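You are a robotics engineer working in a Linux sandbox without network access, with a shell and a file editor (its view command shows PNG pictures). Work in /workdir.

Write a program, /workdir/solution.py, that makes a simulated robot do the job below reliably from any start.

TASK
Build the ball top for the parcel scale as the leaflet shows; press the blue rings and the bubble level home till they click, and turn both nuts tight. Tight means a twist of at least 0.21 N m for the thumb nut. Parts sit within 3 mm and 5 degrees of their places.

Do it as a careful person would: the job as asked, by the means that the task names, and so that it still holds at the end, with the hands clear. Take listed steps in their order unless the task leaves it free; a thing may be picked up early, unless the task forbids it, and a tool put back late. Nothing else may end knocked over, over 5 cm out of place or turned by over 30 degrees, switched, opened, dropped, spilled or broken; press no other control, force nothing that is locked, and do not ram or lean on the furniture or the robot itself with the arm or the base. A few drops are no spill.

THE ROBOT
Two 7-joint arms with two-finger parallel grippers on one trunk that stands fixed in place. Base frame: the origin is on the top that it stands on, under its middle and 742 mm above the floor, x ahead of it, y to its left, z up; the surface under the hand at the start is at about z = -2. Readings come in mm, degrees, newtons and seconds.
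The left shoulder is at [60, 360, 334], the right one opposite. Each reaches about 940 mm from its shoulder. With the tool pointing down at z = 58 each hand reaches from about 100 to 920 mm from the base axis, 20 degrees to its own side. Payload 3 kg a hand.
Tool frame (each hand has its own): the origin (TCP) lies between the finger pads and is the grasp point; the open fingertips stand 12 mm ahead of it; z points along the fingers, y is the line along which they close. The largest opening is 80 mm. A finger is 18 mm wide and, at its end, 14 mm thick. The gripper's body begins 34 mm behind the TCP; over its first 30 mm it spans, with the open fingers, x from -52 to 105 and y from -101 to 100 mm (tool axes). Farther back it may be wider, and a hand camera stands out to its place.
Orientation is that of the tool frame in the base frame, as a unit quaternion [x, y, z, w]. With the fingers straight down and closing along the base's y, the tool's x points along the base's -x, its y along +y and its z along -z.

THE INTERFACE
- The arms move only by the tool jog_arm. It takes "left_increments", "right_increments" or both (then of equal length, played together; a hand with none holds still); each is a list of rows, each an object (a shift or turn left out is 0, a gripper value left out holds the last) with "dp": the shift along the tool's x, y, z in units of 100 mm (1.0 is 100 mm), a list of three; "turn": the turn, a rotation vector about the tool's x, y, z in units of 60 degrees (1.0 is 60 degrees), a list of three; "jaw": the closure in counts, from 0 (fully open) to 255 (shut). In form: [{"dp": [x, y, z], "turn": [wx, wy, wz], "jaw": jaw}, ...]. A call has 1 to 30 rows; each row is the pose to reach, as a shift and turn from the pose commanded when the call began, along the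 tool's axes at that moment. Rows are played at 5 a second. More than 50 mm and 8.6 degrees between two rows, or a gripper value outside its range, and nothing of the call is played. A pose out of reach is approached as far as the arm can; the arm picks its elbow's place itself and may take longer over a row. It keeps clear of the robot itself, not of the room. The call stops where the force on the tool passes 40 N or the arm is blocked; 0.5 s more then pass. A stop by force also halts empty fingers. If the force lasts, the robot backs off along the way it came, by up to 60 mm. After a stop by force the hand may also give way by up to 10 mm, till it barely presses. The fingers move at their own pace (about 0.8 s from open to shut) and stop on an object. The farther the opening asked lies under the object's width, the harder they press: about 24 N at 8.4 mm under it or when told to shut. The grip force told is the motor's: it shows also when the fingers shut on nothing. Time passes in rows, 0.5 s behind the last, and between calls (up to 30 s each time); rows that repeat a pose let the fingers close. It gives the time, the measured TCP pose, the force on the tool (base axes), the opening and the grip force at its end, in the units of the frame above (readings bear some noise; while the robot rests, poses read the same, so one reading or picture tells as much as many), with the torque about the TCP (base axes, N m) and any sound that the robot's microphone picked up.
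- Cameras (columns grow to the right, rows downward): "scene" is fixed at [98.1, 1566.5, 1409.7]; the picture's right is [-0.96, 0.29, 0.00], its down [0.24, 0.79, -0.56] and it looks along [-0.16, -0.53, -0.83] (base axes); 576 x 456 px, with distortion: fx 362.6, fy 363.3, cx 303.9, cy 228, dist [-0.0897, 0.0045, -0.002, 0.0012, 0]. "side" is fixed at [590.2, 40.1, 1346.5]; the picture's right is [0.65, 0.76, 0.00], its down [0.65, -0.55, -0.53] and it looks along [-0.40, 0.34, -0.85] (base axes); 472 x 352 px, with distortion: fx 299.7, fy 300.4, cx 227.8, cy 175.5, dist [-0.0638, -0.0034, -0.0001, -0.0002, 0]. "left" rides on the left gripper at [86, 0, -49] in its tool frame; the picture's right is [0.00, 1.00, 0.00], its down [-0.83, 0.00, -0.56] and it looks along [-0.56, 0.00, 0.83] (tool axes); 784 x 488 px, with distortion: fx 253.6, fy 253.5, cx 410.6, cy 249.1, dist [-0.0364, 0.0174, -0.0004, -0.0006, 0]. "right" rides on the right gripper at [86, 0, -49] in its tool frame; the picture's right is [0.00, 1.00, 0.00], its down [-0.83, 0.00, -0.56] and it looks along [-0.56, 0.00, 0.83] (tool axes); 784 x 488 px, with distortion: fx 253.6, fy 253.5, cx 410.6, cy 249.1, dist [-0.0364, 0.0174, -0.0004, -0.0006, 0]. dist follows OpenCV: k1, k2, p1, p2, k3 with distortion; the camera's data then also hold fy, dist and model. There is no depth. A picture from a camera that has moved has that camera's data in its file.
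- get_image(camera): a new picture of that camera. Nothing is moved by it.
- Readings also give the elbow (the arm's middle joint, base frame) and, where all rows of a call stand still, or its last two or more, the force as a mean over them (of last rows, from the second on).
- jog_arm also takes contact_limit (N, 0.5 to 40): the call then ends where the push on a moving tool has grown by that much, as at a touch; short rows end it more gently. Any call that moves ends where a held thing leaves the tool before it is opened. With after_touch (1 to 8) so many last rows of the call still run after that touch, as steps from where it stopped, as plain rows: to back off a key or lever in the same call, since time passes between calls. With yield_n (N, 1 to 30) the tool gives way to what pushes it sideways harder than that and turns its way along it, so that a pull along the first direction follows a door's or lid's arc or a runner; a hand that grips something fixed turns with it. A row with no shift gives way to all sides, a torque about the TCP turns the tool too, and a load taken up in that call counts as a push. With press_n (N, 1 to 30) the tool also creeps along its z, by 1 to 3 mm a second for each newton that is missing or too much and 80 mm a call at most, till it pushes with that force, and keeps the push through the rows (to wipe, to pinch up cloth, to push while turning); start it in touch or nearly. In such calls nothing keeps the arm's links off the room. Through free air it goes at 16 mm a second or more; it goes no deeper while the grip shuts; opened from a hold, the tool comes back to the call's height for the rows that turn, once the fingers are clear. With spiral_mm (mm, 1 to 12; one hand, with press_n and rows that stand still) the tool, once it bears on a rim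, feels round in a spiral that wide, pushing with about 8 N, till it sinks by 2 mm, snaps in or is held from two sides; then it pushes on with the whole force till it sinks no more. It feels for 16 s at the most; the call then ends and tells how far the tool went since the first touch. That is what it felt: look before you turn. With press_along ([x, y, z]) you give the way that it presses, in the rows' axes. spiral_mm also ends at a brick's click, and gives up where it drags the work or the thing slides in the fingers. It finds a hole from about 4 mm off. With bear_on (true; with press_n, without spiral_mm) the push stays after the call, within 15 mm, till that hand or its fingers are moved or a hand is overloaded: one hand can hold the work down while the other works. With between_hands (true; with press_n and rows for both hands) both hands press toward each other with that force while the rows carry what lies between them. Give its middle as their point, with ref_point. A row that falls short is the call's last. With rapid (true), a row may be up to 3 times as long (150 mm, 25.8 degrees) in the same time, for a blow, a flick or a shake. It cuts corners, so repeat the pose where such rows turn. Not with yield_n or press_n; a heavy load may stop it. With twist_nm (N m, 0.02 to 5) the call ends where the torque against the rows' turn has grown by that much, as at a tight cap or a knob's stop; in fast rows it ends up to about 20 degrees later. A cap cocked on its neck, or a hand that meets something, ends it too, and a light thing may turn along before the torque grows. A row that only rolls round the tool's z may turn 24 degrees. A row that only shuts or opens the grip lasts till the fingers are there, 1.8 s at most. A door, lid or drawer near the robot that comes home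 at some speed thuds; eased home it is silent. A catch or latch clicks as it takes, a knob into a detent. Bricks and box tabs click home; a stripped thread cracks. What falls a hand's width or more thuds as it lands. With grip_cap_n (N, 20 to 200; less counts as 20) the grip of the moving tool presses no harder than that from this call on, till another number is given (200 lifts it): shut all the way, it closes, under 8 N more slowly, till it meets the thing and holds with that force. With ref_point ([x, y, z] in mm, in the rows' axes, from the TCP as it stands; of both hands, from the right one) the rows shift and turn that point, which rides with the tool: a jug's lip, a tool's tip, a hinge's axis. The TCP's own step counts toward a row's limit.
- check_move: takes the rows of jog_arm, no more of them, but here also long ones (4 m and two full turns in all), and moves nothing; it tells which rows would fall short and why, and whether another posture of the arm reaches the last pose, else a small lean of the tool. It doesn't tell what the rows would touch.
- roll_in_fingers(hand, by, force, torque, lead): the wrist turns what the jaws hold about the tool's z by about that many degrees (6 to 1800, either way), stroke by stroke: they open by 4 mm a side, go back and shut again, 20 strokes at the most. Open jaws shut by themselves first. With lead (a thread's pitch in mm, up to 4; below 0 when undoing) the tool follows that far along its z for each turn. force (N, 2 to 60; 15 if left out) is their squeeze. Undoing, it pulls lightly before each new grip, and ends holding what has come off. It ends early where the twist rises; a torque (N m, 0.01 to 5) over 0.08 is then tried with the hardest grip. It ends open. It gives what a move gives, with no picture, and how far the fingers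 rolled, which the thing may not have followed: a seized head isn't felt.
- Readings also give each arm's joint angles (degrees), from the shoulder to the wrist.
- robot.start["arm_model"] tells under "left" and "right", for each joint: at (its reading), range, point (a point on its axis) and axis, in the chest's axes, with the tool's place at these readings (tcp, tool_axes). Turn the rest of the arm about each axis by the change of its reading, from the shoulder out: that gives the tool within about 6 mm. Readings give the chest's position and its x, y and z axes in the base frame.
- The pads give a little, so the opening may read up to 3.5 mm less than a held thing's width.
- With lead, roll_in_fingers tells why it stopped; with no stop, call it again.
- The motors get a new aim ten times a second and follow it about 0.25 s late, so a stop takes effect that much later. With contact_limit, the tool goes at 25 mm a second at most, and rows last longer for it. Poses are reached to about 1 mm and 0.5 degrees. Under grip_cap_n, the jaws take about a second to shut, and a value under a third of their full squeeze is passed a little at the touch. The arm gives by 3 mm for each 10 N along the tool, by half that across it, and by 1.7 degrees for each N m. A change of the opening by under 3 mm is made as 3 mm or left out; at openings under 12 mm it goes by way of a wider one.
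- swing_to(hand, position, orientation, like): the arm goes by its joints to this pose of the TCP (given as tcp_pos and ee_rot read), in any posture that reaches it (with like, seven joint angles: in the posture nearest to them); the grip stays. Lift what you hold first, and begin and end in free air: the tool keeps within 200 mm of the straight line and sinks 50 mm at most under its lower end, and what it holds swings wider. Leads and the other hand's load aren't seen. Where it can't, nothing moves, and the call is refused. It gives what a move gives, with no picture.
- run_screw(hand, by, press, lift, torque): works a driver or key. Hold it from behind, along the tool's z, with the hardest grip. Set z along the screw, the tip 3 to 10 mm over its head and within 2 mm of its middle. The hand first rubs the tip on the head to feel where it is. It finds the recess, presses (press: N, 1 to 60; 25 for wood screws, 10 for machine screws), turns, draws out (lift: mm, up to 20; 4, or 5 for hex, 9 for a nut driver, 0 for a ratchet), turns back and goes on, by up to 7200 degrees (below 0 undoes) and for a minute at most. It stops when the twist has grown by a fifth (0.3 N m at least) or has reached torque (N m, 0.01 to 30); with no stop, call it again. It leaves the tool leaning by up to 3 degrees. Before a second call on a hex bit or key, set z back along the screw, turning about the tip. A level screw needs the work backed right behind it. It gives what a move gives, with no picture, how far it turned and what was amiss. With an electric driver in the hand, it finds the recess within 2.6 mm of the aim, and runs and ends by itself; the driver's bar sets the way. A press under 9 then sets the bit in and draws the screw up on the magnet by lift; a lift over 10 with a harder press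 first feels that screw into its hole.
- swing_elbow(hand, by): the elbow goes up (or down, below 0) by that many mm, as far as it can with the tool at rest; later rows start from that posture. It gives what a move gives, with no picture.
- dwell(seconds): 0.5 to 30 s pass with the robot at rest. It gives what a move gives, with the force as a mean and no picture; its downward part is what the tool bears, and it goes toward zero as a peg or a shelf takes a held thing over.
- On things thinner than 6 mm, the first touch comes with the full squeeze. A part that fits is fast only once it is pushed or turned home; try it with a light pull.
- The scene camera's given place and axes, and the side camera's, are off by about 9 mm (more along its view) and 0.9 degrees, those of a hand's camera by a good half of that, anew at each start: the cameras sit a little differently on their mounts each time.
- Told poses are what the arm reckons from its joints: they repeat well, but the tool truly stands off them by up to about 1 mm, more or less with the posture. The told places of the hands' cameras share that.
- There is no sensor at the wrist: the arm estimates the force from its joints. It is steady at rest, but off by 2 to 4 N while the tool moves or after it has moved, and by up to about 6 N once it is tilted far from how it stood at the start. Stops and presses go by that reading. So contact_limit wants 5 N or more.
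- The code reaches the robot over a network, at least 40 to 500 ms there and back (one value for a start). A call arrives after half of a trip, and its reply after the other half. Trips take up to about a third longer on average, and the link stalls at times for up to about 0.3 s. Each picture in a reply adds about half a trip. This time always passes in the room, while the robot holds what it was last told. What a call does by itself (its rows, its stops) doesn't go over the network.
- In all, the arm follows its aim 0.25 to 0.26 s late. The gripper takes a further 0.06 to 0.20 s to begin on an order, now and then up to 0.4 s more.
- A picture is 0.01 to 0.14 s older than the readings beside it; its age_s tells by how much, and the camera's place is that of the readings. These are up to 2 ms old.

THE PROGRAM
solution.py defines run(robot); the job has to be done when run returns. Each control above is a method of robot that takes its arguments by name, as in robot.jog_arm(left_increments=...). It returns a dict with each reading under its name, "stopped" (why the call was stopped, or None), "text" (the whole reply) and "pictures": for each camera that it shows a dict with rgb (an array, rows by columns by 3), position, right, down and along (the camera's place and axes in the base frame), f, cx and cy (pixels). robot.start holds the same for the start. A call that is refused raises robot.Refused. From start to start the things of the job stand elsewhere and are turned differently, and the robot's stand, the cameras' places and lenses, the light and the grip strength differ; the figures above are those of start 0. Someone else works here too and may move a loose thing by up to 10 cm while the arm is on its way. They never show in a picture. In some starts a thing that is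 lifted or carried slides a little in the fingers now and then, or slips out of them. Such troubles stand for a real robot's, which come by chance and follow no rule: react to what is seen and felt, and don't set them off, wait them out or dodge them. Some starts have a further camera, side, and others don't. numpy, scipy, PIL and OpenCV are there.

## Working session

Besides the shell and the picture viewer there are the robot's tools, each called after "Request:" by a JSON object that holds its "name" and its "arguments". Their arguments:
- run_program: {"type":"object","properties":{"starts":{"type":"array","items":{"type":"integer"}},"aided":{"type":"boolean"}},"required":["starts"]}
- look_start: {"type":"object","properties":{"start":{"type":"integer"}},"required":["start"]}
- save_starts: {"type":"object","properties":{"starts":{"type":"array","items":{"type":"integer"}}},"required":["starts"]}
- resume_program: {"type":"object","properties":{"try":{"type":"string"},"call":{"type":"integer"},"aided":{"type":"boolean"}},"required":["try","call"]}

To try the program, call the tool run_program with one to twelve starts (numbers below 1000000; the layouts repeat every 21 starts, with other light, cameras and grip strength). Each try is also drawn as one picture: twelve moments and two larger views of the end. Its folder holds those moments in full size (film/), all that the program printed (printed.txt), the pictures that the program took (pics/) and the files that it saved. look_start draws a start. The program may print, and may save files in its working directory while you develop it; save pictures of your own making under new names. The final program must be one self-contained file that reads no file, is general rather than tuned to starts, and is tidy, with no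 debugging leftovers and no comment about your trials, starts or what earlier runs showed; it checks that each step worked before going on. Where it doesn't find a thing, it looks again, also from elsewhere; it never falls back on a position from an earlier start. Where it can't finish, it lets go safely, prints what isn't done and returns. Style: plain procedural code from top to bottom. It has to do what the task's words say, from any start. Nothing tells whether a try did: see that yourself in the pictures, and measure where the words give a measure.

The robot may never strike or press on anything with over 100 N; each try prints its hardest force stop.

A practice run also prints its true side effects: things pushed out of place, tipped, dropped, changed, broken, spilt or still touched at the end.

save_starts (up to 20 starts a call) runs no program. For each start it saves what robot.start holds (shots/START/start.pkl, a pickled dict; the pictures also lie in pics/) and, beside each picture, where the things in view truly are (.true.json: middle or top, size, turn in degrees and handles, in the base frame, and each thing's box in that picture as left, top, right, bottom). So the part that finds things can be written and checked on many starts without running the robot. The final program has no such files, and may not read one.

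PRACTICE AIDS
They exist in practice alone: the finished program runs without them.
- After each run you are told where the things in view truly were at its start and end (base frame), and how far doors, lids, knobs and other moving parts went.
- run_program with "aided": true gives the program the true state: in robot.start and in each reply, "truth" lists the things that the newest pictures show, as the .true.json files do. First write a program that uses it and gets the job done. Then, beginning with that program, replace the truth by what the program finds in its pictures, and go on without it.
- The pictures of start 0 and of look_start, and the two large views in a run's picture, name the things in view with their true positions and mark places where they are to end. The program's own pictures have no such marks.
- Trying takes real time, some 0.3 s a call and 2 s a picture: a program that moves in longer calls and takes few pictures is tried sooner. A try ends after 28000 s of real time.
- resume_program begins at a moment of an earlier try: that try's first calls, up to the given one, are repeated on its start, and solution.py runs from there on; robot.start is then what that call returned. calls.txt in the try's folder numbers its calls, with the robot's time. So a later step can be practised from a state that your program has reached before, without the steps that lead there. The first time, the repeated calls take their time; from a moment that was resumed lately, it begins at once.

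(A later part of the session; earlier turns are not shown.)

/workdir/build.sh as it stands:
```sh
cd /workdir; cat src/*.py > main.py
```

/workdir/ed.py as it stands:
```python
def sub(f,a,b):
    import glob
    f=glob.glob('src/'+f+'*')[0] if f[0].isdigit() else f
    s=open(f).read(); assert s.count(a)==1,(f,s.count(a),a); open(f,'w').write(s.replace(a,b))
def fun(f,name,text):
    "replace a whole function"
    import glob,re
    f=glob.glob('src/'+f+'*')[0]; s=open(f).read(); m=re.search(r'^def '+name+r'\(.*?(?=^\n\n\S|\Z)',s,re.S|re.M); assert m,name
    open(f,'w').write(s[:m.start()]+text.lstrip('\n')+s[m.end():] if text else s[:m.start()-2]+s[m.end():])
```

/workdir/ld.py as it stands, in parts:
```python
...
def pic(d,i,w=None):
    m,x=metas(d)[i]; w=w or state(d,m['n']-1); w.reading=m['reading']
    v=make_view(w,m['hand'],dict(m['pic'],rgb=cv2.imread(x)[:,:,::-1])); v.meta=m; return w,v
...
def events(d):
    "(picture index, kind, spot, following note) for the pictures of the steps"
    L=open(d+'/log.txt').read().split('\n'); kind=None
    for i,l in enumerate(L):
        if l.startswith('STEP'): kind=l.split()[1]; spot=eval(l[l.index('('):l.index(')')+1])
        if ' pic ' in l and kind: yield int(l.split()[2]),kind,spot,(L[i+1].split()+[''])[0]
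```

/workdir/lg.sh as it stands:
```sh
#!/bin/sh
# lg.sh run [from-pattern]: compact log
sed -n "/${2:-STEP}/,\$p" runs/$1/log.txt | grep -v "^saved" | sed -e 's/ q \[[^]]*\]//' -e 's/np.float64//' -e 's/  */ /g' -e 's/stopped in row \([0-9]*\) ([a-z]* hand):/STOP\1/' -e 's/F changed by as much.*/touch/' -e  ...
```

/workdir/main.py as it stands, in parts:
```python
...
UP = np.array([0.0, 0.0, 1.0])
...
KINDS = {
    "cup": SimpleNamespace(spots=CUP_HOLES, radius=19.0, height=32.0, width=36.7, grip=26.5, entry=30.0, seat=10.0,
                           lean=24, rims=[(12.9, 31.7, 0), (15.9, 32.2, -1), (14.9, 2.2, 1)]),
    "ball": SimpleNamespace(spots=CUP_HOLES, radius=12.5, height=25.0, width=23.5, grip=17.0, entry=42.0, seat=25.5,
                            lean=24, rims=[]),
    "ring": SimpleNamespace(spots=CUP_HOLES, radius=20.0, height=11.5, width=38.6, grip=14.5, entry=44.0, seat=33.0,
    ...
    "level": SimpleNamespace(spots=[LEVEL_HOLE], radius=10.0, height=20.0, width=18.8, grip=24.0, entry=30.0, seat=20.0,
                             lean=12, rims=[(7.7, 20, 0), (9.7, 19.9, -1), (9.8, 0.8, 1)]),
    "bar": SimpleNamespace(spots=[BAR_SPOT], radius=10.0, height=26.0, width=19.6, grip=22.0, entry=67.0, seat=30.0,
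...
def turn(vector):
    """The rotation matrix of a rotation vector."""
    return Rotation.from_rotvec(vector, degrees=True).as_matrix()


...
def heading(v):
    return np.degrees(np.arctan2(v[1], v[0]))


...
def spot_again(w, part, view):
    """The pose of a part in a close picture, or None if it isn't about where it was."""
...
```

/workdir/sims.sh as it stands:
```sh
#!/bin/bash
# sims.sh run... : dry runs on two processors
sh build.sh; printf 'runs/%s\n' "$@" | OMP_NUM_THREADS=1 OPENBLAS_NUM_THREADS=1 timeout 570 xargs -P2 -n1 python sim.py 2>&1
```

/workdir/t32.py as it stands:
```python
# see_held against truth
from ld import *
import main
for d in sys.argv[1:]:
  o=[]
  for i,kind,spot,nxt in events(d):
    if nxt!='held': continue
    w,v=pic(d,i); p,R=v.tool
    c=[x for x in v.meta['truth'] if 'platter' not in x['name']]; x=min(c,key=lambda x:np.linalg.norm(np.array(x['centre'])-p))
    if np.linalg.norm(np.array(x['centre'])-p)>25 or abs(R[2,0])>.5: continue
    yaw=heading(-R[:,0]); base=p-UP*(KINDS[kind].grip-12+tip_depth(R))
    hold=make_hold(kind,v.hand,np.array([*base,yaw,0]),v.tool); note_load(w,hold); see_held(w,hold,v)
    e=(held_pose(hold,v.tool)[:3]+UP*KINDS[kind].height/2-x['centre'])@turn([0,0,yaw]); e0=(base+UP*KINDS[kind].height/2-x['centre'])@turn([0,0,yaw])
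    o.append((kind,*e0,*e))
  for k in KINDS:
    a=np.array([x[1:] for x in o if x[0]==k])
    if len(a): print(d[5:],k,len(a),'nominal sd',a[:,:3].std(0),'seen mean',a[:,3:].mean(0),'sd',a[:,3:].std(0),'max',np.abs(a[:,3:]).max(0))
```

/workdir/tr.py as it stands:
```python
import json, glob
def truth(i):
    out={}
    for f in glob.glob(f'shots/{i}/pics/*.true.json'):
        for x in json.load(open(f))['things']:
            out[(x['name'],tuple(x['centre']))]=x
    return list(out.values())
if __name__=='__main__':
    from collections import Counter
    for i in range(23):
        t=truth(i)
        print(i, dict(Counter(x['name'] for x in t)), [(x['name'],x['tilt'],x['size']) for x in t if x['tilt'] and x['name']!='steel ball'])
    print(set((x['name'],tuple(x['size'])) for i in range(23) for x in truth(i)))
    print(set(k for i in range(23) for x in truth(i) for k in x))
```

View /workdir/v/a.png

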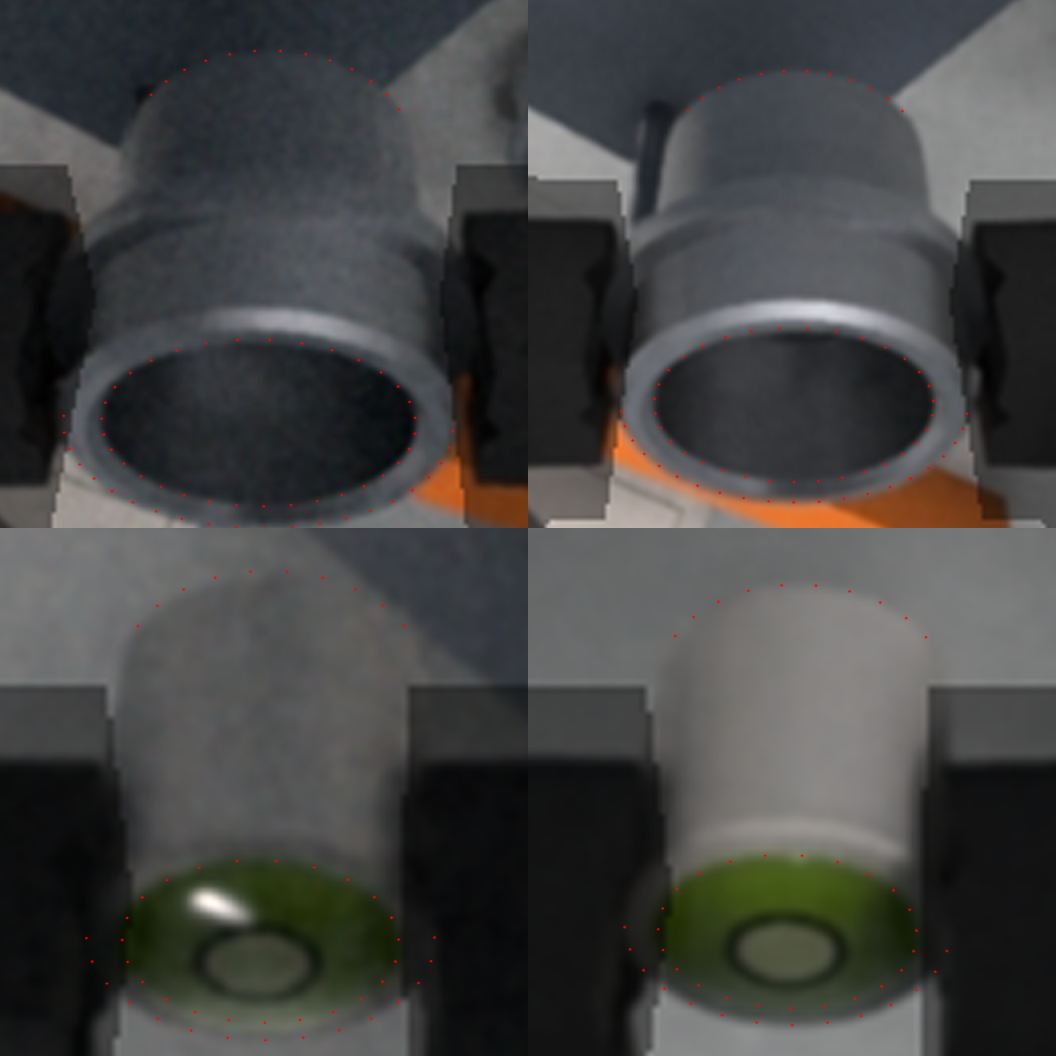

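```bash
cd /workdir && python - <<'E'
from ed import *
sub('00',"[(12.9, 31.7, 0), (15.9, 32.2, -1), (14.9, 2.2, 1)]","[(13, 31, 0), (16, 31.4, -1), (15, 1.5, 1)]")
sub('00',"[(7.7, 20, 0), (9.7, 19.9, -1), (9.8, 0.8, 1)]","[(7.8, 20, 0), (9.8, 19.9, -1), (9.85, 0.8, 1)]")
E
sh build.sh; python t32.py runs/025_start{3,8,12,13} | grep cup; cat > t34.py <<'E'
# close look against truth
from ld import *
import re
for d in sys.argv[1:]:
  o=[]
  for i,kind,spot,nxt in events(d):
    if nxt!='seen': continue
    w,v=pic(d,i); p,R=v.tool
    c=[x for x in v.meta['truth'] if 'platter' not in x['name']]; x=min(c,key=lambda x:np.linalg.norm((np.array(x['centre'])-p)[:2]))
    if np.linalg.norm((np.array(x['centre'])-p)[:2])>8: continue
    part=min(w.parts,key=lambda q:np.linalg.norm((q.pose[:2]-p[:2])))
    pose=spot_again(w,part,v)
    if pose is None: print('none',d,i); continue
    T=turn([0,0,heading(-R[:,0])]); o.append((kind,*(part.pose[:3]+UP*KINDS[kind].height/2-x['centre'])@T,*(pose[:3]+UP*KINDS[kind].height/2-x['centre'])@T))
  for k in KINDS:
    a=np.array([x[1:] for x in o if x[0]==k])
    if len(a): print(d[5:],k,len(a),'survey rms',np.sqrt((a[:,:3]**2).mean(0)),'seen mean',a[:,3:].mean(0),'sd',a[:,3:].std(0),'max',np.abs(a[:,3:]).max(0))
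E
python t34.py runs/025_start{3,8,12,13}
```

```text
025_start3 cup 19 nominal sd [0.87 0.33 2.48] seen mean [ 0.77 -0.21  0.23] sd [0.55 0.37 0.41] max [1.79 0.83 1.04]
025_start8 cup 10 nominal sd [0.62 0.25 0.61] seen mean [ 0.79 -0.04 -0.03] sd [0.38 0.28 0.41] max [1.35 0.5  0.93]
025_start12 cup 10 nominal sd [0.6  0.36 0.27] seen mean [ 0.87  0.32 -0.24] sd [0.38 0.35 0.35] max [1.53 0.85 0.91]
025_start13 cup 10 nominal sd [0.65 0.38 0.47] seen mean [ 1.36  0.46 -0.88] sd [0.28 0.4  0.3 ] max [1.83 0.96 1.49]
025_start3 cup 10 survey rms [36.7  52.01  0.32] seen mean [ -4.32 -10.77  -0.32] sd [36.39 50.99  0.23] max [81.63 78.    0.78]
025_start8 cup 6 survey rms [22.77 18.91  0.82] seen mean [ 9.51  7.19 -0.68] sd [20.56 17.26  0.46] max [55.47 45.76  1.59]
025_start8 ball 5 survey rms [1.42 1.86 1.24] seen mean [-0.02 -0.37 -1.24] sd [1.74 0.49 0.2 ] max [3.46 1.22 1.63]
025_start8 ring 3 survey rms [0.14 0.45 0.49] seen mean [ 0.33  0.17 -0.46] sd [0.24 0.03 0.09] max [0.53 0.21 0.59]
025_start12 cup 5 survey rms [0.36 0.33 0.29] seen mean [ 0.15  0.42 -0.22] sd [0.19 0.39 0.14] max [0.42 0.83 0.4 ]
025_start12 ball 5 survey rms [1.82 2.   0.72] seen mean [ 0.37  0.35 -0.74] sd [0.28 0.49 0.01] max [0.78 1.06 0.75]
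025_start12 ring 4 survey rms [0.19 0.4  0.34] seen mean [ 0.37  0.43 -0.27] sd [0.37 0.25 0.1 ] max [0.88 0.68 0.4 ]
025_start13 cup 5 survey rms [0.44 0.83 0.99] seen mean [ 0.    0.49 -0.96] sd [0.81 0.26 0.27] max [1.19 0.77 1.25]
025_start13 ball 5 survey rms [1.97 0.99 0.45] seen mean [-0.    0.26 -0.41] sd [0.98 0.64 0.21] max [1.89 1.17 0.83]
025_start13 ring 5 survey rms [0.58 0.49 0.3 ] seen mean [-0.05 -0.09  0.22] sd [0.43 0.22 0.19] max [0.71 0.33 0.58]
```

```bash
cd /workdir && python - <<'E'
from ed import *
sub('00',"[(13, 31, 0), (16, 31.4, -1), (15, 1.5, 1)]","[(12.75, 31.4, 0), (15.7, 31.9, -1), (14.75, 2.2, 1)]")
sub('00',"[(7.8, 20, 0), (9.8, 19.9, -1), (9.85, 0.8, 1)]","[(7.6, 19.8, 0), (9.6, 19.7, -1), (9.7, 0.8, 1)]")
E
sh build.sh; python t32.py runs/025_start{3,8,12,13} | grep cup; for r in 8 12 13; do sh lg.sh 025_start$r "STEP level" | sed '/STEP bar/q' | grep -v "pic\|swing" | cut -c1-140 | sed -n '3p;7,22p'; done
```

```text
025_start3 cup 19 nominal sd [0.87 0.33 2.48] seen mean [-0.39 -0.17  0.32] sd [0.62 0.35 0.3 ] max [1.88 0.79 0.8 ]
025_start8 cup 10 nominal sd [0.62 0.25 0.61] seen mean [-0.17  0.    0.02] sd [0.35 0.26 0.25] max [0.85 0.46 0.53]
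025_start12 cup 10 nominal sd [0.6  0.36 0.27] seen mean [-0.23  0.38 -0.02] sd [0.41 0.34 0.34] max [0.89 0.89 0.58]
025_start13 cup 10 nominal sd [0.65 0.38 0.47] seen mean [ 0.03  0.48 -0.55] sd [0.21 0.41 0.28] max [0.4  1.02 1.01]
 seen again level 1.0 0.84 0.93 [-0. 0.3 0.]
405 641s/748 l [288.4 180.3 14.9] F [0 -3 4] Mz -0.08 op 18.3 
406 643s/750 l [288.2 180.3 95.3] F [-1 -2 1] Mz -0.11 op 18.3 
 held level 0.55 [0.7 0.2 -0.3] [-0. 0.]
 platter 0.81 [0.1 -0. -0.3 -0.]
409 646s/754 l [242.6 112.9 63.2] F [0 -2 3] Mz 0.08 op 18.3 
 held level 0.68 [0.2 0. -0.1] [-0. 0.]
 platter 0.7 [0.2 0.3 -0. 0.]
411 648s/756 l [242.2 112.7 55.2] F [0 -2 3] Mz 0.0 op 18.3 
412 649s/757 l [243.6 113.2 49.4] F [0 -2 3] Mz -0.09 op 18.3 
 off [0.3 -0.6 4.]
413 650s/759 l conta=6 [243.7 113.2 44.2] F [-1 -2 3] Mz -0.04 op 18.3 STOP4 touch
414 651s/760 l conta=6 [243.3 113.2 43.8] F [-2 -2 2] Mz -0.13 op 18.3 STOP2 touch
 base 28.4
415 658s/774 l press=6 spira=3 [242.3 112.9 36.1] F [0 -1 4] Mz -0.04 op 18.3 went: [-0.7, -0.4, 0.1] STOP8 it sank and bears again, or is h
 base 20.7
 in [0.4 0.7 20.7]
 seen again level 1.0 0.88 0.98 [0.1 0. 0.]
359 623s/724 l [471.6 833.6 19.8] F [1 0 2] Mz 0.12 op 18.6 
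360 626s/726 l [471.6 834.3 99.9] F [2 1 1] Mz -0.2 op 18.6 
 held level 0.48 [0.5 0.2 -0.] [0. 0.]
 platter 0.83 [-0.3 -0.3 -0.4 -0.1]
363 630s/731 l [330.1 587.5 67.] F [1 0 1] Mz 0.02 op 18.6 
 held level 0.46 [0.8 -0.2 -0.5] [-0. 0.]
 platter 0.81 [0.1 0.1 0.3 0.1]
365 632s/734 l [331. 588.7 61.1] F [2 0 1] Mz 0.03 op 18.6 
366 633s/735 l [331.1 588.3 55.2] F [1 1 0] Mz -0.07 op 18.6 
 off [0. 0.1 4.6]
367 635s/737 l conta=6 [330.9 588.5 48.5] F [1 -1 0] Mz -0.01 op 18.6 STOP6 touch
368 636s/739 l conta=6 [330.8 588.6 48.4] F [2 -1 1] Mz 0.01 op 18.6 STOP2 touch
 base 27.8
369 640s/745 l press=6 spira=3 [330.4 587.9 40.9] F [1 0 3] Mz -0.03 op 18.6 went: [-0.4, -0.6, -7.4] STOP8 it sank and bears again, or is h
 base 20.3
 in [0.8 -0. 20.3]
 seen again level 1.0 0.86 0.91 [0.2 -0.3 -0.]
393 646s/745 r [260.6 241.8 22.2] F [2 2 4] Mz -0.07 op 18.5 
394 648s/747 r [261.6 242. 102.1] F [3 2 -1] Mz -0.17 op 18.5 
 held level 0.65 [1.3 -0.1 -0.6] [0. 0.]
 platter 0.67 [-0.5 -0.9 -0.1 -0.3]
397 653s/752 r [281.7 41.2 70.7] F [2 1 3] Mz 0.1 op 18.5 
 held level 0.61 [-0.1 -0. 0.] [0. 0.]
 platter 0.65 [-0.3 -0. 0. 0.]
399 655s/754 r [281.5 41.5 62.9] F [3 1 3] Mz 0.08 op 18.5 
400 656s/755 r [280.7 41.2 56.8] F [4 0 3] Mz -0.11 op 18.5 
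 off [0.2 0.6 4.]
401 658s/758 r conta=6 [280.6 42.3 43.6] F [2 3 3] Mz -0.06 op 18.5 
 base 20.8
 in [0.8 -0.4 20.8]
402 660s/763 r press=26 [280.5 42.8 42.] F [-2 -3 24] Mz -0.09 op 18.5 heard: snap
403 662s/765 r [280.5 42.7 41.9] F [2 1 2] Mz -0.12 op 28.3 
404 663s/766 r [281.1 41.3 94.5] F [2 2 -1] Mz -0.05 op 28.3 
```

```bash
cd /workdir && sh sims.sh 025_start12 025_start3 | tail -20
```

```text
runs/025_start12 high [392.42 576.71  26.13 259.51  -0.  ] [-3.33  5.1  -1.5  -0.07 -0.39  0.02]
    all [392.5  576.71  26.07 259.53   0.  ] [-4.12  4.48 -1.08 -0.12 -0.28  0.  ] tall 272.16904
025_start12 52s c, c, c, c, c, b, b, b, ball[211 492]l c8 p-12, ball[592 535]l c10 p-12, r, r, r, ring[235 416]l c7 p-12, ring[233 326]l c8 p-12, l, b, n, roll 310, n, roll 310 OK
runs/025_start3 high [287.09 132.8   24.76 173.97  -0.  ] [ 3.24  2.74 -4.97 -0.45 -0.17 -0.13]
    all [287.03 132.68  24.87 173.96  -0.  ] [ 3.26  2.59 -4.84 -0.43 -0.15 -0.11] tall 273.28305
025_start3 62s c, c, cup[279 278]l c6 p-12, cup[280 381]l c7 p12, cup[195 369]l c28 p56 RELAY, c, b, b, b, b, b, r, r, r, r, r, l, b, n, roll 310, n, roll 290 OK
```

Request:
{"name": "run_program", "arguments": {"starts": [0,1,2,4,7,10,11,14,15,16,17,18], "aided": true}}

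```text
start 0: the program did not end by itself; ended at 85 s after 62 calls; force stops 0; side effects: none; picture: runs/028_start0/film.png
truly, at the start (base frame, mm): ball top platter middle [451.0, 678.0, 31.0], turned -103.0 degrees; ball cup middle [415.0, 907.0, 14.0], turned -142.0 degrees; steel ball middle [434.0, 838.0, 10.0], turned -14.0 degrees; ball cup middle [289.0, 841.0, 14.0], turned -156.0 degrees; steel ball middle [626.0, 408.0, 10.0], turned 139.0 degrees; ball cup middle [530.0, 951.0, 14.0], turned -111.0 degrees; steel ball middle [474.0, 515.0, 10.0], turned -142.0 degrees; ball cup middle [345.0, 1039.0, 14.0], turned -134.0 degrees; steel ball middle [392.0, 437.0, 10.0], turned 6.0 degrees; ball cup middle [526.0, 877.0, 14.0], turned -74.0 degrees; steel ball middle [453.0, 440.0, 10.0], turned -24.0 degrees; stop bar middle [653.0, 849.0, 11.0], turned -101.0 degrees; retaining ring middle [232.0, 493.0, 3.0], turned 133.0 degrees; retaining ring middle [290.0, 737.0, 3.0], turned -138.0 degrees; retaining ring middle [583.0, 333.0, 3.0], turned 125.0 degrees; retaining ring middle [331.0, 488.0, 3.0], turned 67.0 degrees
truly, at the end (base frame, mm): ball top platter middle [451.0, 678.0, 31.0], turned -103.0 degrees; ball cup middle [415.0, 907.0, 14.0], turned -142.0 degrees; steel ball middle [434.0, 838.0, 10.0], turned -14.0 degrees; ball cup middle [289.0, 841.0, 14.0], turned -156.0 degrees; steel ball middle [626.0, 408.0, 10.0], turned 139.0 degrees; ball cup middle [530.0, 951.0, 14.0], turned -111.0 degrees; steel ball middle [474.0, 515.0, 10.0], turned -142.0 degrees; ball cup middle [345.0, 1039.0, 14.0], turned -134.0 degrees; steel ball middle [392.0, 437.0, 10.0], turned 6.0 degrees; ball cup middle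 [526.0, 877.0, 14.0], turned -74.0 degrees; steel ball middle [453.0, 440.0, 10.0], turned -24.0 degrees; stop bar middle [653.0, 849.0, 11.0], turned -101.0 degrees; retaining ring middle [232.0, 493.0, 3.0], turned 133.0 degrees; retaining ring middle [290.0, 737.0, 3.0], turned -138.0 degrees; retaining ring middle [583.0, 333.0, 3.0], turned 125.0 degrees; retaining ring middle [331.0, 488.0, 3.0], turned 67.0 degrees

start 1: the program ran to its end; ended at 1035 s after 558 calls; force stops 0; side effects: none; picture: runs/028_start1/film.png
truly, at the start (base frame, mm): ball top platter middle [404.0, 522.0, 26.0], turned -101.0 degrees; ball cup middle [260.0, 491.0, 9.0], turned -15.0 degrees; steel ball middle [428.0, 734.0, 5.0], turned 107.0 degrees; ball cup middle [206.0, 679.0, 9.0], turned 63.0 degrees; steel ball middle [430.0, 293.0, 5.0], turned -121.0 degrees; ball cup middle [292.0, 789.0, 9.0], turned 128.0 degrees; steel ball middle [283.0, 561.0, 5.0], turned 81.0 degrees; ball cup middle [361.0, 785.0, 9.0], turned 97.0 degrees; steel ball middle [515.0, 192.0, 5.0], turned 163.0 degrees; ball cup middle [591.0, 649.0, 9.0], turned -136.0 degrees; steel ball middle [511.0, 244.0, 5.0], turned 163.0 degrees; stop bar middle [639.0, 723.0, 6.0], turned 176.0 degrees; retaining ring middle [279.0, 363.0, -1.0], turned 88.0 degrees; retaining ring middle [283.0, 262.0, -1.0], turned -3.0 degrees; retaining ring middle [354.0, 327.0, -1.0], turned 60.0 degrees; retaining ring middle [178.0, 457.0, -1.0], turned 115.0 degrees
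truly, at the end (base frame, mm): ball top platter middle [404.0, 521.0, 26.0], turned -101.0 degrees; ball cup middle [397.0, 523.0, 19.0], turned -135.0 degrees; steel ball middle [410.0, 439.0, 31.0], turned -24.0 degrees; ball cup middle [410.0, 439.0, 19.0], turned -127.0 degrees; ball cup middle [439.0, 596.0, 19.0], turned 137.0 degrees; steel ball middle [339.0, 452.0, 31.0], turned -31.0 degrees; ball cup middle [339.0, 452.0, 19.0], turned 134.0 degrees; steel ball middle [369.0, 609.0, 31.0], turned 142.0 degrees; ball cup middle [368.0, 609.0, 19.0], turned -1.0 degrees; steel ball middle [397.0, 523.0, 31.0], turned 164.0 degrees; stop bar middle [473.0, 509.0, 36.0], turned 80.0 degrees; retaining ring middle [397.0, 523.0, 32.0], turned -54.0 degrees; retaining ring middle [410.0, 439.0, 32.0], turned 146.0 degrees; retaining ring middle [439.0, 596.0, 32.0], turned 149.0 degrees; retaining ring middle [339.0, 452.0, 32.0], turned 105.0 degrees; retaining ring middle [368.0, 609.0, 32.0], turned -158.0 degrees
The ball top is built.

start 2: the program ran to its end; ended at 1004 s after 540 calls; force stops 1, the hardest at 52 N; side effects: none; picture: runs/028_start2/film.png
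truly, at the start (base frame, mm): ball top platter middle [468.0, 410.0, 28.0], turned -123.0 degrees; ball cup middle [598.0, 682.0, 11.0], turned 50.0 degrees; steel ball middle [613.0, 314.0, 7.0], turned -81.0 degrees; ball cup middle [331.0, 621.0, 11.0], turned 155.0 degrees; steel ball middle [389.0, 150.0, 7.0], turned -153.0 degrees; ball cup middle [573.0, 560.0, 11.0], turned 94.0 degrees; steel ball middle [485.0, 16.0, 7.0], turned 86.0 degrees; ball cup middle [402.0, 601.0, 11.0], turned 90.0 degrees; steel ball middle [519.0, 597.0, 7.0], turned -129.0 degrees; ball cup middle [270.0, 517.0, 11.0], turned 61.0 degrees; steel ball middle [482.0, 177.0, 13.0], turned 58.0 degrees; stop bar middle [701.0, 524.0, 8.0], turned -123.0 degrees; retaining ring middle [218.0, 410.0, 0.0], turned -25.0 degrees; retaining ring middle [433.0, 101.0, 0.0], turned 90.0 degrees; retaining ring middle [275.0, 287.0, 0.0], turned 52.0 degrees; retaining ring middle [364.0, 246.0, 0.0], turned -28.0 degrees
truly, at the end (base frame, mm): ball top platter middle [468.0, 410.0, 28.0], turned -123.0 degrees; ball cup middle [529.0, 466.0, 21.0], turned 114.0 degrees; steel ball middle [381.0, 372.0, 33.0], turned 143.0 degrees; ball cup middle [462.0, 415.0, 21.0], turned 84.0 degrees; steel ball middle [442.0, 332.0, 33.0], turned 166.0 degrees; ball cup middle [469.0, 506.0, 21.0], turned -79.0 degrees; steel ball middle [462.0, 415.0, 33.0], turned 172.0 degrees; ball cup middle [441.0, 332.0, 21.0], turned 6.0 degrees; steel ball middle [529.0, 466.0, 33.0], turned -9.0 degrees; ball cup middle [381.0, 372.0, 21.0], turned 26.0 degrees; steel ball middle [469.0, 506.0, 33.0], turned -173.0 degrees; stop bar middle [526.0, 371.0, 38.0], turned -123.0 degrees; retaining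 ring middle [381.0, 372.0, 34.0], turned -14.0 degrees; retaining ring middle [469.0, 506.0, 34.0], turned 147.0 degrees; retaining ring middle [462.0, 415.0, 34.0], turned -70.0 degrees; retaining ring middle [529.0, 466.0, 34.0], turned 178.0 degrees
The ball top is built.

start 4: the program did not end by itself; ended at 79 s after 64 calls; force stops 0; side effects: none; picture: runs/028_start4/film.png
truly, at the start (base frame, mm): ball top platter middle [374.0, 302.0, 31.0], turned -100.0 degrees; ball cup middle [199.0, 478.0, 14.0], turned 13.0 degrees; steel ball middle [493.0, 307.0, 10.0], turned 110.0 degrees; ball cup middle [241.0, 547.0, 14.0], turned -159.0 degrees; ball cup middle [195.0, 275.0, 14.0], turned 60.0 degrees; steel ball middle [410.0, 82.0, 10.0], turned 58.0 degrees; ball cup middle [400.0, 505.0, 14.0], turned 106.0 degrees; steel ball middle [213.0, 118.0, 10.0], turned 126.0 degrees; ball cup middle [329.0, 499.0, 14.0], turned -88.0 degrees; steel ball middle [472.0, 202.0, 10.0], turned -130.0 degrees; stop bar middle [564.0, 469.0, 11.0], turned -95.0 degrees; retaining ring middle [79.0, 169.0, 3.0], turned 48.0 degrees; retaining ring middle [289.0, 94.0, 3.0], turned -135.0 degrees; retaining ring middle [514.0, -16.0, 3.0], turned -97.0 degrees; retaining ring middle [362.0, 21.0, 3.0], turned -55.0 degrees; retaining ring middle [188.0, 192.0, 3.0], turned 159.0 degrees
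truly, at the end (base frame, mm): ball top platter middle [374.0, 302.0, 31.0], turned -100.0 degrees; ball cup middle [199.0, 478.0, 14.0], turned 13.0 degrees; steel ball middle [493.0, 307.0, 10.0], turned 110.0 degrees; ball cup middle [241.0, 547.0, 14.0], turned -159.0 degrees; steel ball middle [250.0, 332.0, 10.0], turned 74.0 degrees; ball cup middle [195.0, 275.0, 14.0], turned 60.0 degrees; steel ball middle [410.0, 82.0, 10.0], turned 58.0 degrees; ball cup middle [400.0, 505.0, 14.0], turned 106.0 degrees; steel ball middle [213.0, 118.0, 10.0], turned 126.0 degrees; ball cup middle [329.0, 499.0, 14.0], turned -88.0 degrees; steel ball middle [472.0, 202.0, 10.0], turned -130.0 degrees; stop bar middle [564.0, 469.0, 11.0], turned -95.0 degrees; retaining ring middle [79.0, 169.0, 3.0], turned 48.0 degrees; retaining ring middle [289.0, 94.0, 3.0], turned -135.0 degrees; retaining ring middle [514.0, -16.0, 3.0], turned -97.0 degrees; retaining ring middle [362.0, 21.0, 3.0], turned -55.0 degrees

start 7: the program did not end by itself; ended at 36 s after 24 calls; force stops 0; side effects: none; picture: runs/028_start7/film.png
truly, at the start (base frame, mm): ball top platter middle [316.0, 138.0, 28.0], turned -84.0 degrees; ball cup middle [302.0, 379.0, 10.0], turned -149.0 degrees; steel ball middle [400.0, -76.0, 7.0], turned -34.0 degrees; ball cup middle [165.0, 219.0, 10.0], turned 13.0 degrees; steel ball middle [160.0, 60.0, 7.0], turned -69.0 degrees; ball cup middle [185.0, 404.0, 10.0], turned -67.0 degrees; steel ball middle [440.0, -146.0, 7.0], turned 17.0 degrees; ball cup middle [370.0, 427.0, 10.0], turned -60.0 degrees; steel ball middle [285.0, -99.0, 7.0], turned 110.0 degrees; ball cup middle [501.0, 405.0, 10.0], turned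 -4.0 degrees; steel ball middle [575.0, -170.0, 7.0], turned 62.0 degrees; stop bar middle [448.0, 320.0, 7.0], turned -85.0 degrees; retaining ring middle [139.0, 118.0, 0.0], turned -66.0 degrees; retaining ring middle [343.0, -127.0, 0.0], turned -100.0 degrees; retaining ring middle [117.0, -11.0, 0.0], turned 131.0 degrees; retaining ring middle [162.0, -163.0, 0.0], turned 155.0 degrees
truly, at the end (base frame, mm): ball top platter middle [316.0, 138.0, 28.0], turned -84.0 degrees; ball cup middle [302.0, 379.0, 10.0], turned -149.0 degrees; steel ball middle [400.0, -76.0, 7.0], turned -34.0 degrees; ball cup middle [165.0, 219.0, 10.0], turned 13.0 degrees; steel ball middle [160.0, 60.0, 7.0], turned -69.0 degrees; ball cup middle [185.0, 404.0, 10.0], turned -67.0 degrees; steel ball middle [440.0, -146.0, 7.0], turned 17.0 degrees; ball cup middle [370.0, 427.0, 10.0], turned -60.0 degrees; steel ball middle [285.0, -99.0, 7.0], turned 110.0 degrees; ball cup middle [501.0, 405.0, 10.0], turned -4.0 degrees; steel ball middle [575.0, -170.0, 7.0], turned 62.0 degrees; stop bar middle [448.0, 320.0, 7.0], turned -85.0 degrees; retaining ring middle [139.0, 118.0, 0.0], turned -66.0 degrees; retaining ring middle [343.0, -127.0, 0.0], turned -100.0 degrees; retaining ring middle [117.0, -11.0, 0.0], turned 131.0 degrees; retaining ring middle [162.0, -163.0, 0.0], turned 155.0 degrees

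start 10: the program did not end by itself; ended at 105 s after 65 calls; force stops 0; side effects: none; picture: runs/028_start10/film.png
truly, at the start (base frame, mm): ball top platter middle [331.0, 309.0, 32.0], turned -96.0 degrees; ball cup middle [453.0, 523.0, 14.0], turned 178.0 degrees; steel ball middle [535.0, 314.0, 11.0], turned 74.0 degrees; ball cup middle [200.0, 292.0, 14.0], turned 1.0 degrees; steel ball middle [376.0, 517.0, 11.0], turned -71.0 degrees; ball cup middle [188.0, 426.0, 14.0], turned 135.0 degrees; steel ball middle [470.0, 111.0, 17.0], turned -83.0 degrees; ball cup middle [196.0, 512.0, 14.0], turned -65.0 degrees; steel ball middle [522.0, 32.0, 11.0], turned -7.0 degrees; ball cup middle [305.0, 510.0, 14.0], turned 159.0 degrees; steel ball middle [337.0, 136.0, 11.0], turned -45.0 degrees; stop bar middle [512.0, 496.0, 11.0], turned -88.0 degrees; retaining ring middle [109.0, 224.0, 4.0], turned -38.0 degrees; retaining ring middle [457.0, -16.0, 4.0], turned 78.0 degrees; retaining ring middle [382.0, -14.0, 4.0], turned 168.0 degrees; retaining ring middle [400.0, 124.0, 4.0], turned -112.0 degrees
truly, at the end (base frame, mm): ball top platter middle [331.0, 309.0, 32.0], turned -96.0 degrees; ball cup middle [453.0, 523.0, 14.0], turned 178.0 degrees; steel ball middle [535.0, 314.0, 11.0], turned 74.0 degrees; ball cup middle [200.0, 292.0, 14.0], turned 1.0 degrees; steel ball middle [376.0, 517.0, 11.0], turned -71.0 degrees; ball cup middle [188.0, 426.0, 14.0], turned 135.0 degrees; steel ball middle [470.0, 111.0, 17.0], turned -83.0 degrees; ball cup middle [196.0, 512.0, 14.0], turned -65.0 degrees; steel ball middle [522.0, 32.0, 11.0], turned -7.0 degrees; ball cup middle [305.0, 510.0, 14.0],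 turned 159.0 degrees; steel ball middle [337.0, 136.0, 11.0], turned -45.0 degrees; stop bar middle [512.0, 496.0, 11.0], turned -88.0 degrees; retaining ring middle [109.0, 224.0, 4.0], turned -38.0 degrees; retaining ring middle [457.0, -16.0, 4.0], turned 78.0 degrees; retaining ring middle [382.0, -14.0, 4.0], turned 168.0 degrees; retaining ring middle [195.0, 132.0, 4.0], turned 61.0 degrees

start 11: the program ran to its end; ended at 1022 s after 567 calls; force stops 1, the hardest at 89 N; side effects: none; picture: runs/028_start11/film.png
truly, at the start (base frame, mm): ball top platter middle [489.0, 490.0, 28.0], turned -119.0 degrees; ball cup middle [384.0, 592.0, 11.0], turned -139.0 degrees; steel ball middle [540.0, 835.0, 7.0], turned 41.0 degrees; ball cup middle [567.0, 718.0, 11.0], turned -26.0 degrees; steel ball middle [335.0, 544.0, 7.0], turned -137.0 degrees; ball cup middle [315.0, 643.0, 11.0], turned 161.0 degrees; steel ball middle [592.0, 101.0, 7.0], turned -40.0 degrees; ball cup middle [648.0, 681.0, 11.0], turned -72.0 degrees; steel ball middle [261.0, 583.0, 7.0], turned 88.0 degrees; ball cup middle [400.0, 726.0, 11.0], turned 51.0 degrees; steel ball middle [598.0, 480.0, 7.0], turned 112.0 degrees; stop bar middle [713.0, 593.0, 8.0], turned -121.0 degrees; retaining ring middle [316.0, 486.0, 0.0], turned -48.0 degrees; retaining ring middle [355.0, 355.0, 0.0], turned -134.0 degrees; retaining ring middle [273.0, 318.0, 0.0], turned -115.0 degrees; retaining ring middle [435.0, 177.0, 0.0], turned 68.0 degrees
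truly, at the end (base frame, mm): ball top platter middle [488.0, 490.0, 28.0], turned -119.0 degrees; ball cup middle [404.0, 445.0, 21.0], turned 1.0 degrees; steel ball middle [545.0, 551.0, 33.0], turned 173.0 degrees; ball cup middle [545.0, 550.0, 21.0], turned 111.0 degrees; steel ball middle [468.0, 410.0, 33.0], turned 85.0 degrees; ball cup middle [467.0, 410.0, 21.0], turned 81.0 degrees; steel ball middle [404.0, 445.0, 33.0], turned 148.0 degrees; ball cup middle [482.0, 585.0, 21.0], turned 9.0 degrees; steel ball middle [482.0, 493.0, 33.0], turned -45.0 degrees; ball cup middle [482.0, 493.0, 21.0], turned -2.0 degrees; steel ball middle [482.0, 585.0, 33.0], turned -124.0 degrees; stop bar middle [550.0, 455.0, 38.0], turned 61.0 degrees; retaining ring middle [467.0, 410.0, 34.0], turned -157.0 degrees; retaining ring middle [482.0, 585.0, 34.0], turned -73.0 degrees; retaining ring middle [404.0, 445.0, 34.0], turned 66.0 degrees; retaining ring middle [482.0, 493.0, 34.0], turned -161.0 degrees
The ball top is built.

start 14: the program ran to its end; ended at 872 s after 553 calls; force stops 0; side effects: none; picture: runs/028_start14/film.png
truly, at the start (base frame, mm): ball top platter middle [338.0, 203.0, 33.0], turned -101.0 degrees; steel ball middle [361.0, 412.0, 12.0], turned -112.0 degrees; ball cup middle [426.0, 466.0, 16.0], turned 160.0 degrees; steel ball middle [433.0, -60.0, 12.0], turned 149.0 degrees; ball cup middle [428.0, 533.0, 16.0], turned 74.0 degrees; steel ball middle [486.0, 224.0, 19.0], turned 160.0 degrees; ball cup middle [478.0, 395.0, 16.0], turned -99.0 degrees; ball cup middle [503.0, 515.0, 16.0], turned 25.0 degrees; steel ball middle [484.0, 167.0, 21.0], turned -24.0 degrees; stop bar middle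 [554.0, 410.0, 13.0], turned -96.0 degrees; retaining ring middle [217.0, -30.0, 6.0], turned 131.0 degrees; retaining ring middle [204.0, 274.0, 6.0], turned -155.0 degrees; retaining ring middle [320.0, 6.0, 6.0], turned 94.0 degrees; bubble level middle [619.0, 434.0, 10.0], turned -95.0 degrees; thumb nut middle [470.0, -128.0, 8.0], turned 126.0 degrees; ball top leaflet middle [621.0, 114.0, 132.0], turned -105.0 degrees
truly, at the end (base frame, mm): ball top platter middle [338.0, 203.0, 33.0], turned -101.0 degrees; ball cup middle [330.0, 204.0, 26.0], turned -5.0 degrees; steel ball middle [373.0, 278.0, 38.0], turned -2.0 degrees; steel ball middle [330.0, 204.0, 38.0], turned 128.0 degrees; steel ball middle [272.0, 134.0, 38.0], turned 74.0 degrees; ball cup middle [272.0, 134.0, 26.0], turned 154.0 degrees; steel ball middle [342.0, 121.0, 38.0], turned 79.0 degrees; ball cup middle [342.0, 120.0, 26.0], turned -49.0 degrees; steel ball middle [303.0, 292.0, 38.0], turned 129.0 degrees; stop bar middle [407.0, 190.0, 43.0], turned 79.0 degrees; retaining ring middle [330.0, 204.0, 39.0], turned 63.0 degrees; retaining ring middle [342.0, 120.0, 39.0], turned 130.0 degrees; retaining ring middle [303.0, 291.0, 39.0], turned -100.0 degrees; retaining ring middle [272.0, 134.0, 39.0], turned -142.0 degrees; retaining ring middle [373.0, 278.0, 39.0], turned -157.0 degrees; bubble level middle [276.0, 215.0, 30.0], turned 174.0 degrees
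The ball top is built.

start 15: the program did not end by itself; ended at 92 s after 64 calls; force stops 0; side effects: none; picture: runs/028_start15/film.png
truly, at the start (base frame, mm): ball top platter middle [491.0, 444.0, 27.0], turned -120.0 degrees; ball cup middle [412.0, 698.0, 9.0], turned 72.0 degrees; steel ball middle [694.0, 638.0, 6.0], turned 142.0 degrees; ball cup middle [451.0, 817.0, 9.0], turned -48.0 degrees; steel ball middle [663.0, 360.0, 6.0], turned 151.0 degrees; ball cup middle [647.0, 680.0, 9.0], turned -149.0 degrees; steel ball middle [437.0, 228.0, 6.0], turned 89.0 degrees; ball cup middle [580.0, 689.0, 9.0], turned -32.0 degrees; steel ball middle [476.0, 32.0, 6.0], turned -4.0 degrees; ball cup middle [654.0, 563.0, 9.0], turned 164.0 degrees; steel ball middle [287.0, 228.0, 6.0], turned -25.0 degrees; stop bar middle [727.0, 573.0, 6.0], turned -116.0 degrees; retaining ring middle [308.0, 423.0, -1.0], turned -160.0 degrees; retaining ring middle [209.0, 242.0, -1.0], turned 28.0 degrees; retaining ring middle [384.0, 566.0, -1.0], turned 10.0 degrees; retaining ring middle [611.0, 48.0, -1.0], turned -130.0 degrees
truly, at the end (base frame, mm): ball top platter middle [491.0, 444.0, 27.0], turned -120.0 degrees; ball cup middle [412.0, 698.0, 9.0], turned 72.0 degrees; steel ball middle [694.0, 638.0, 6.0], turned 142.0 degrees; ball cup middle [451.0, 817.0, 9.0], turned -48.0 degrees; steel ball middle [663.0, 360.0, 6.0], turned 151.0 degrees; ball cup middle [647.0, 680.0, 9.0], turned -149.0 degrees; steel ball middle [437.0, 228.0, 6.0], turned 89.0 degrees; ball cup middle [580.0, 689.0, 9.0], turned -32.0 degrees; steel ball middle [476.0, 32.0, 6.0], turned -4.0 degrees; ball cup middle [654.0,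 563.0, 9.0], turned 164.0 degrees; steel ball middle [287.0, 228.0, 6.0], turned -25.0 degrees; stop bar middle [727.0, 573.0, 6.0], turned -116.0 degrees; retaining ring middle [308.0, 423.0, -1.0], turned -160.0 degrees; retaining ring middle [209.0, 242.0, -1.0], turned 28.0 degrees; retaining ring middle [384.0, 566.0, -1.0], turned 10.0 degrees; retaining ring middle [611.0, 48.0, -1.0], turned -130.0 degrees

start 16: the program did not end by itself; ended at 94 s after 66 calls; force stops 0; side effects: none; picture: runs/028_start16/film.png
truly, at the start (base frame, mm): ball top platter middle [329.0, 298.0, 26.0], turned -90.0 degrees; ball cup middle [209.0, 483.0, 8.0], turned 95.0 degrees; steel ball middle [416.0, 517.0, 5.0], turned 82.0 degrees; ball cup middle [294.0, 557.0, 8.0], turned -155.0 degrees; steel ball middle [502.0, 205.0, 5.0], turned 96.0 degrees; ball cup middle [201.0, 636.0, 8.0], turned -165.0 degrees; steel ball middle [465.0, 324.0, 11.0], turned -35.0 degrees; ball cup middle [362.0, 565.0, 8.0], turned -104.0 degrees; steel ball middle [314.0, 102.0, 5.0], turned -13.0 degrees; ball cup middle [554.0, 573.0, 8.0], turned 57.0 degrees; steel ball middle [310.0, 51.0, 5.0], turned -6.0 degrees; stop bar middle [459.0, 478.0, 5.0], turned -93.0 degrees; retaining ring middle [117.0, 216.0, -2.0], turned -87.0 degrees; retaining ring middle [257.0, 21.0, -2.0], turned 170.0 degrees; retaining ring middle [114.0, 29.0, -2.0], turned -26.0 degrees; retaining ring middle [409.0, -1.0, -2.0], turned 161.0 degrees
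truly, at the end (base frame, mm): ball top platter middle [329.0, 298.0, 26.0], turned -90.0 degrees; ball cup middle [209.0, 483.0, 8.0], turned 95.0 degrees; steel ball middle [416.0, 517.0, 5.0], turned 82.0 degrees; ball cup middle [294.0, 557.0, 8.0], turned -155.0 degrees; steel ball middle [502.0, 205.0, 5.0], turned 96.0 degrees; ball cup middle [201.0, 636.0, 8.0], turned -165.0 degrees; steel ball middle [465.0, 324.0, 11.0], turned -35.0 degrees; ball cup middle [362.0, 565.0, 8.0], turned -104.0 degrees; steel ball middle [314.0, 102.0, 5.0], turned -13.0 degrees; ball cup middle [554.0, 573.0, 8.0], turned 57.0 degrees; steel ball middle [310.0, 51.0, 5.0], turned -6.0 degrees; stop bar middle [459.0, 478.0, 5.0], turned -93.0 degrees; retaining ring middle [117.0, 216.0, -2.0], turned -87.0 degrees; retaining ring middle [257.0, 21.0, -2.0], turned 170.0 degrees; retaining ring middle [114.0, 29.0, -2.0], turned -26.0 degrees; retaining ring middle [409.0, -1.0, -2.0], turned 161.0 degrees

start 17: the program ran to its end; ended at 1070 s after 575 calls; force stops 3, the hardest at 119 N; side effects: none; picture: runs/028_start17/film.png
truly, at the start (base frame, mm): ball top platter middle [334.0, 94.0, 30.0], turned -101.0 degrees; ball cup middle [375.0, 366.0, 13.0], turned 133.0 degrees; ball cup middle [425.0, 257.0, 13.0], turned 144.0 degrees; steel ball middle [533.0, 2.0, 9.0], turned 83.0 degrees; ball cup middle [166.0, 209.0, 13.0], turned 18.0 degrees; ball cup middle [224.0, 326.0, 13.0], turned 3.0 degrees; ball cup middle [356.0, 272.0, 13.0], turned 170.0 degrees; stop bar middle [539.0, 260.0, 10.0], turned -114.0 degrees; retaining ring middle [179.0, 103.0, 2.0], turned -140.0 degrees; retaining ring middle [122.0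, -19.0, 2.0], turned -132.0 degrees; retaining ring middle [193.0, -163.0, 2.0], turned 174.0 degrees; retaining ring middle [96.0, -153.0, 2.0], turned -105.0 degrees; retaining ring middle [338.0, -150.0, 2.0], turned -2.0 degrees; bubble level middle [310.0, 338.0, 7.0], turned 180.0 degrees; thumb nut middle [249.0, -165.0, 5.0], turned -24.0 degrees; thumb nut middle [530.0, -151.0, 5.0], turned -29.0 degrees
truly, at the end (base frame, mm): ball top platter middle [334.0, 94.0, 30.0], turned -101.0 degrees; ball cup middle [338.0, 12.0, 23.0], turned 31.0 degrees; steel ball middle [298.0, 184.0, 35.0], turned -81.0 degrees; ball cup middle [369.0, 168.0, 23.0], turned -147.0 degrees; steel ball middle [267.0, 26.0, 35.0], turned -42.0 degrees; ball cup middle [298.0, 183.0, 23.0], turned 3.0 degrees; steel ball middle [326.0, 95.0, 35.0], turned -166.0 degrees; ball cup middle [267.0, 26.0, 23.0], turned 95.0 degrees; steel ball middle [369.0, 168.0, 35.0], turned 16.0 degrees; ball cup middle [326.0, 96.0, 23.0], turned 70.0 degrees; steel ball middle [337.0, 12.0, 35.0], turned -147.0 degrees; stop bar middle [402.0, 80.0, 40.0], turned -101.0 degrees; retaining ring middle [267.0, 26.0, 36.0], turned 8.0 degrees; retaining ring middle [369.0, 168.0, 36.0], turned 113.0 degrees; retaining ring middle [326.0, 96.0, 36.0], turned -130.0 degrees; retaining ring middle [338.0, 12.0, 36.0], turned 107.0 degrees
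The ball top is built.

start 18: the program did not end by itself; ended at 84 s after 64 calls; force stops 0; side effects: none; picture: runs/028_start18/film.png
truly, at the start (base frame, mm): ball top platter middle [351.0, 279.0, 28.0], turned -101.0 degrees; ball cup middle [515.0, 426.0, 10.0], turned -48.0 degrees; steel ball middle [455.0, 23.0, 7.0], turned 92.0 degrees; ball cup middle [147.0, 481.0, 10.0], turned -146.0 degrees; steel ball middle [309.0, 121.0, 7.0], turned -72.0 degrees; ball cup middle [382.0, 480.0, 10.0], turned -125.0 degrees; steel ball middle [555.0, 277.0, 7.0], turned 8.0 degrees; ball cup middle [219.0, 444.0, 10.0], turned -16.0 degrees; steel ball middle [378.0, 100.0, 7.0], turned -28.0 degrees; ball cup middle [314.0, 503.0, 10.0], turned 171.0 degrees; steel ball middle [201.0, 231.0, 7.0], turned -75.0 degrees; stop bar middle [549.0, 517.0, 7.0], turned 169.0 degrees; retaining ring middle [548.0, -48.0, 0.0], turned 62.0 degrees; retaining ring middle [253.0, 56.0, 0.0], turned 172.0 degrees; retaining ring middle [225.0, 306.0, 0.0], turned 176.0 degrees; retaining ring middle [196.0, 162.0, 0.0], turned -36.0 degrees
truly, at the end (base frame, mm): ball top platter middle [351.0, 279.0, 28.0], turned -101.0 degrees; ball cup middle [515.0, 426.0, 10.0], turned -48.0 degrees; steel ball middle [455.0, 23.0, 7.0], turned 92.0 degrees; ball cup middle [147.0, 481.0, 10.0], turned -146.0 degrees; steel ball middle [309.0, 121.0, 7.0], turned -72.0 degrees; ball cup middle [382.0, 480.0, 10.0], turned -125.0 degrees; steel ball middle [555.0, 277.0, 7.0], turned 8.0 degrees; ball cup middle [219.0, 444.0, 10.0], turned -16.0 degrees; steel ball middle [378.0, 100.0, 7.0], turned -28.0 degrees; ball cup middle [314.0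, 503.0, 10.0], turned 171.0 degrees; steel ball middle [201.0, 231.0, 7.0], turned -75.0 degrees; stop bar middle [549.0, 517.0, 7.0], turned 169.0 degrees; retaining ring middle [548.0, -48.0, 0.0], turned 62.0 degrees; retaining ring middle [253.0, 56.0, 0.0], turned 172.0 degrees; retaining ring middle [225.0, 306.0, 0.0], turned 176.0 degrees; retaining ring middle [196.0, 162.0, 0.0], turned -36.0 degrees
```

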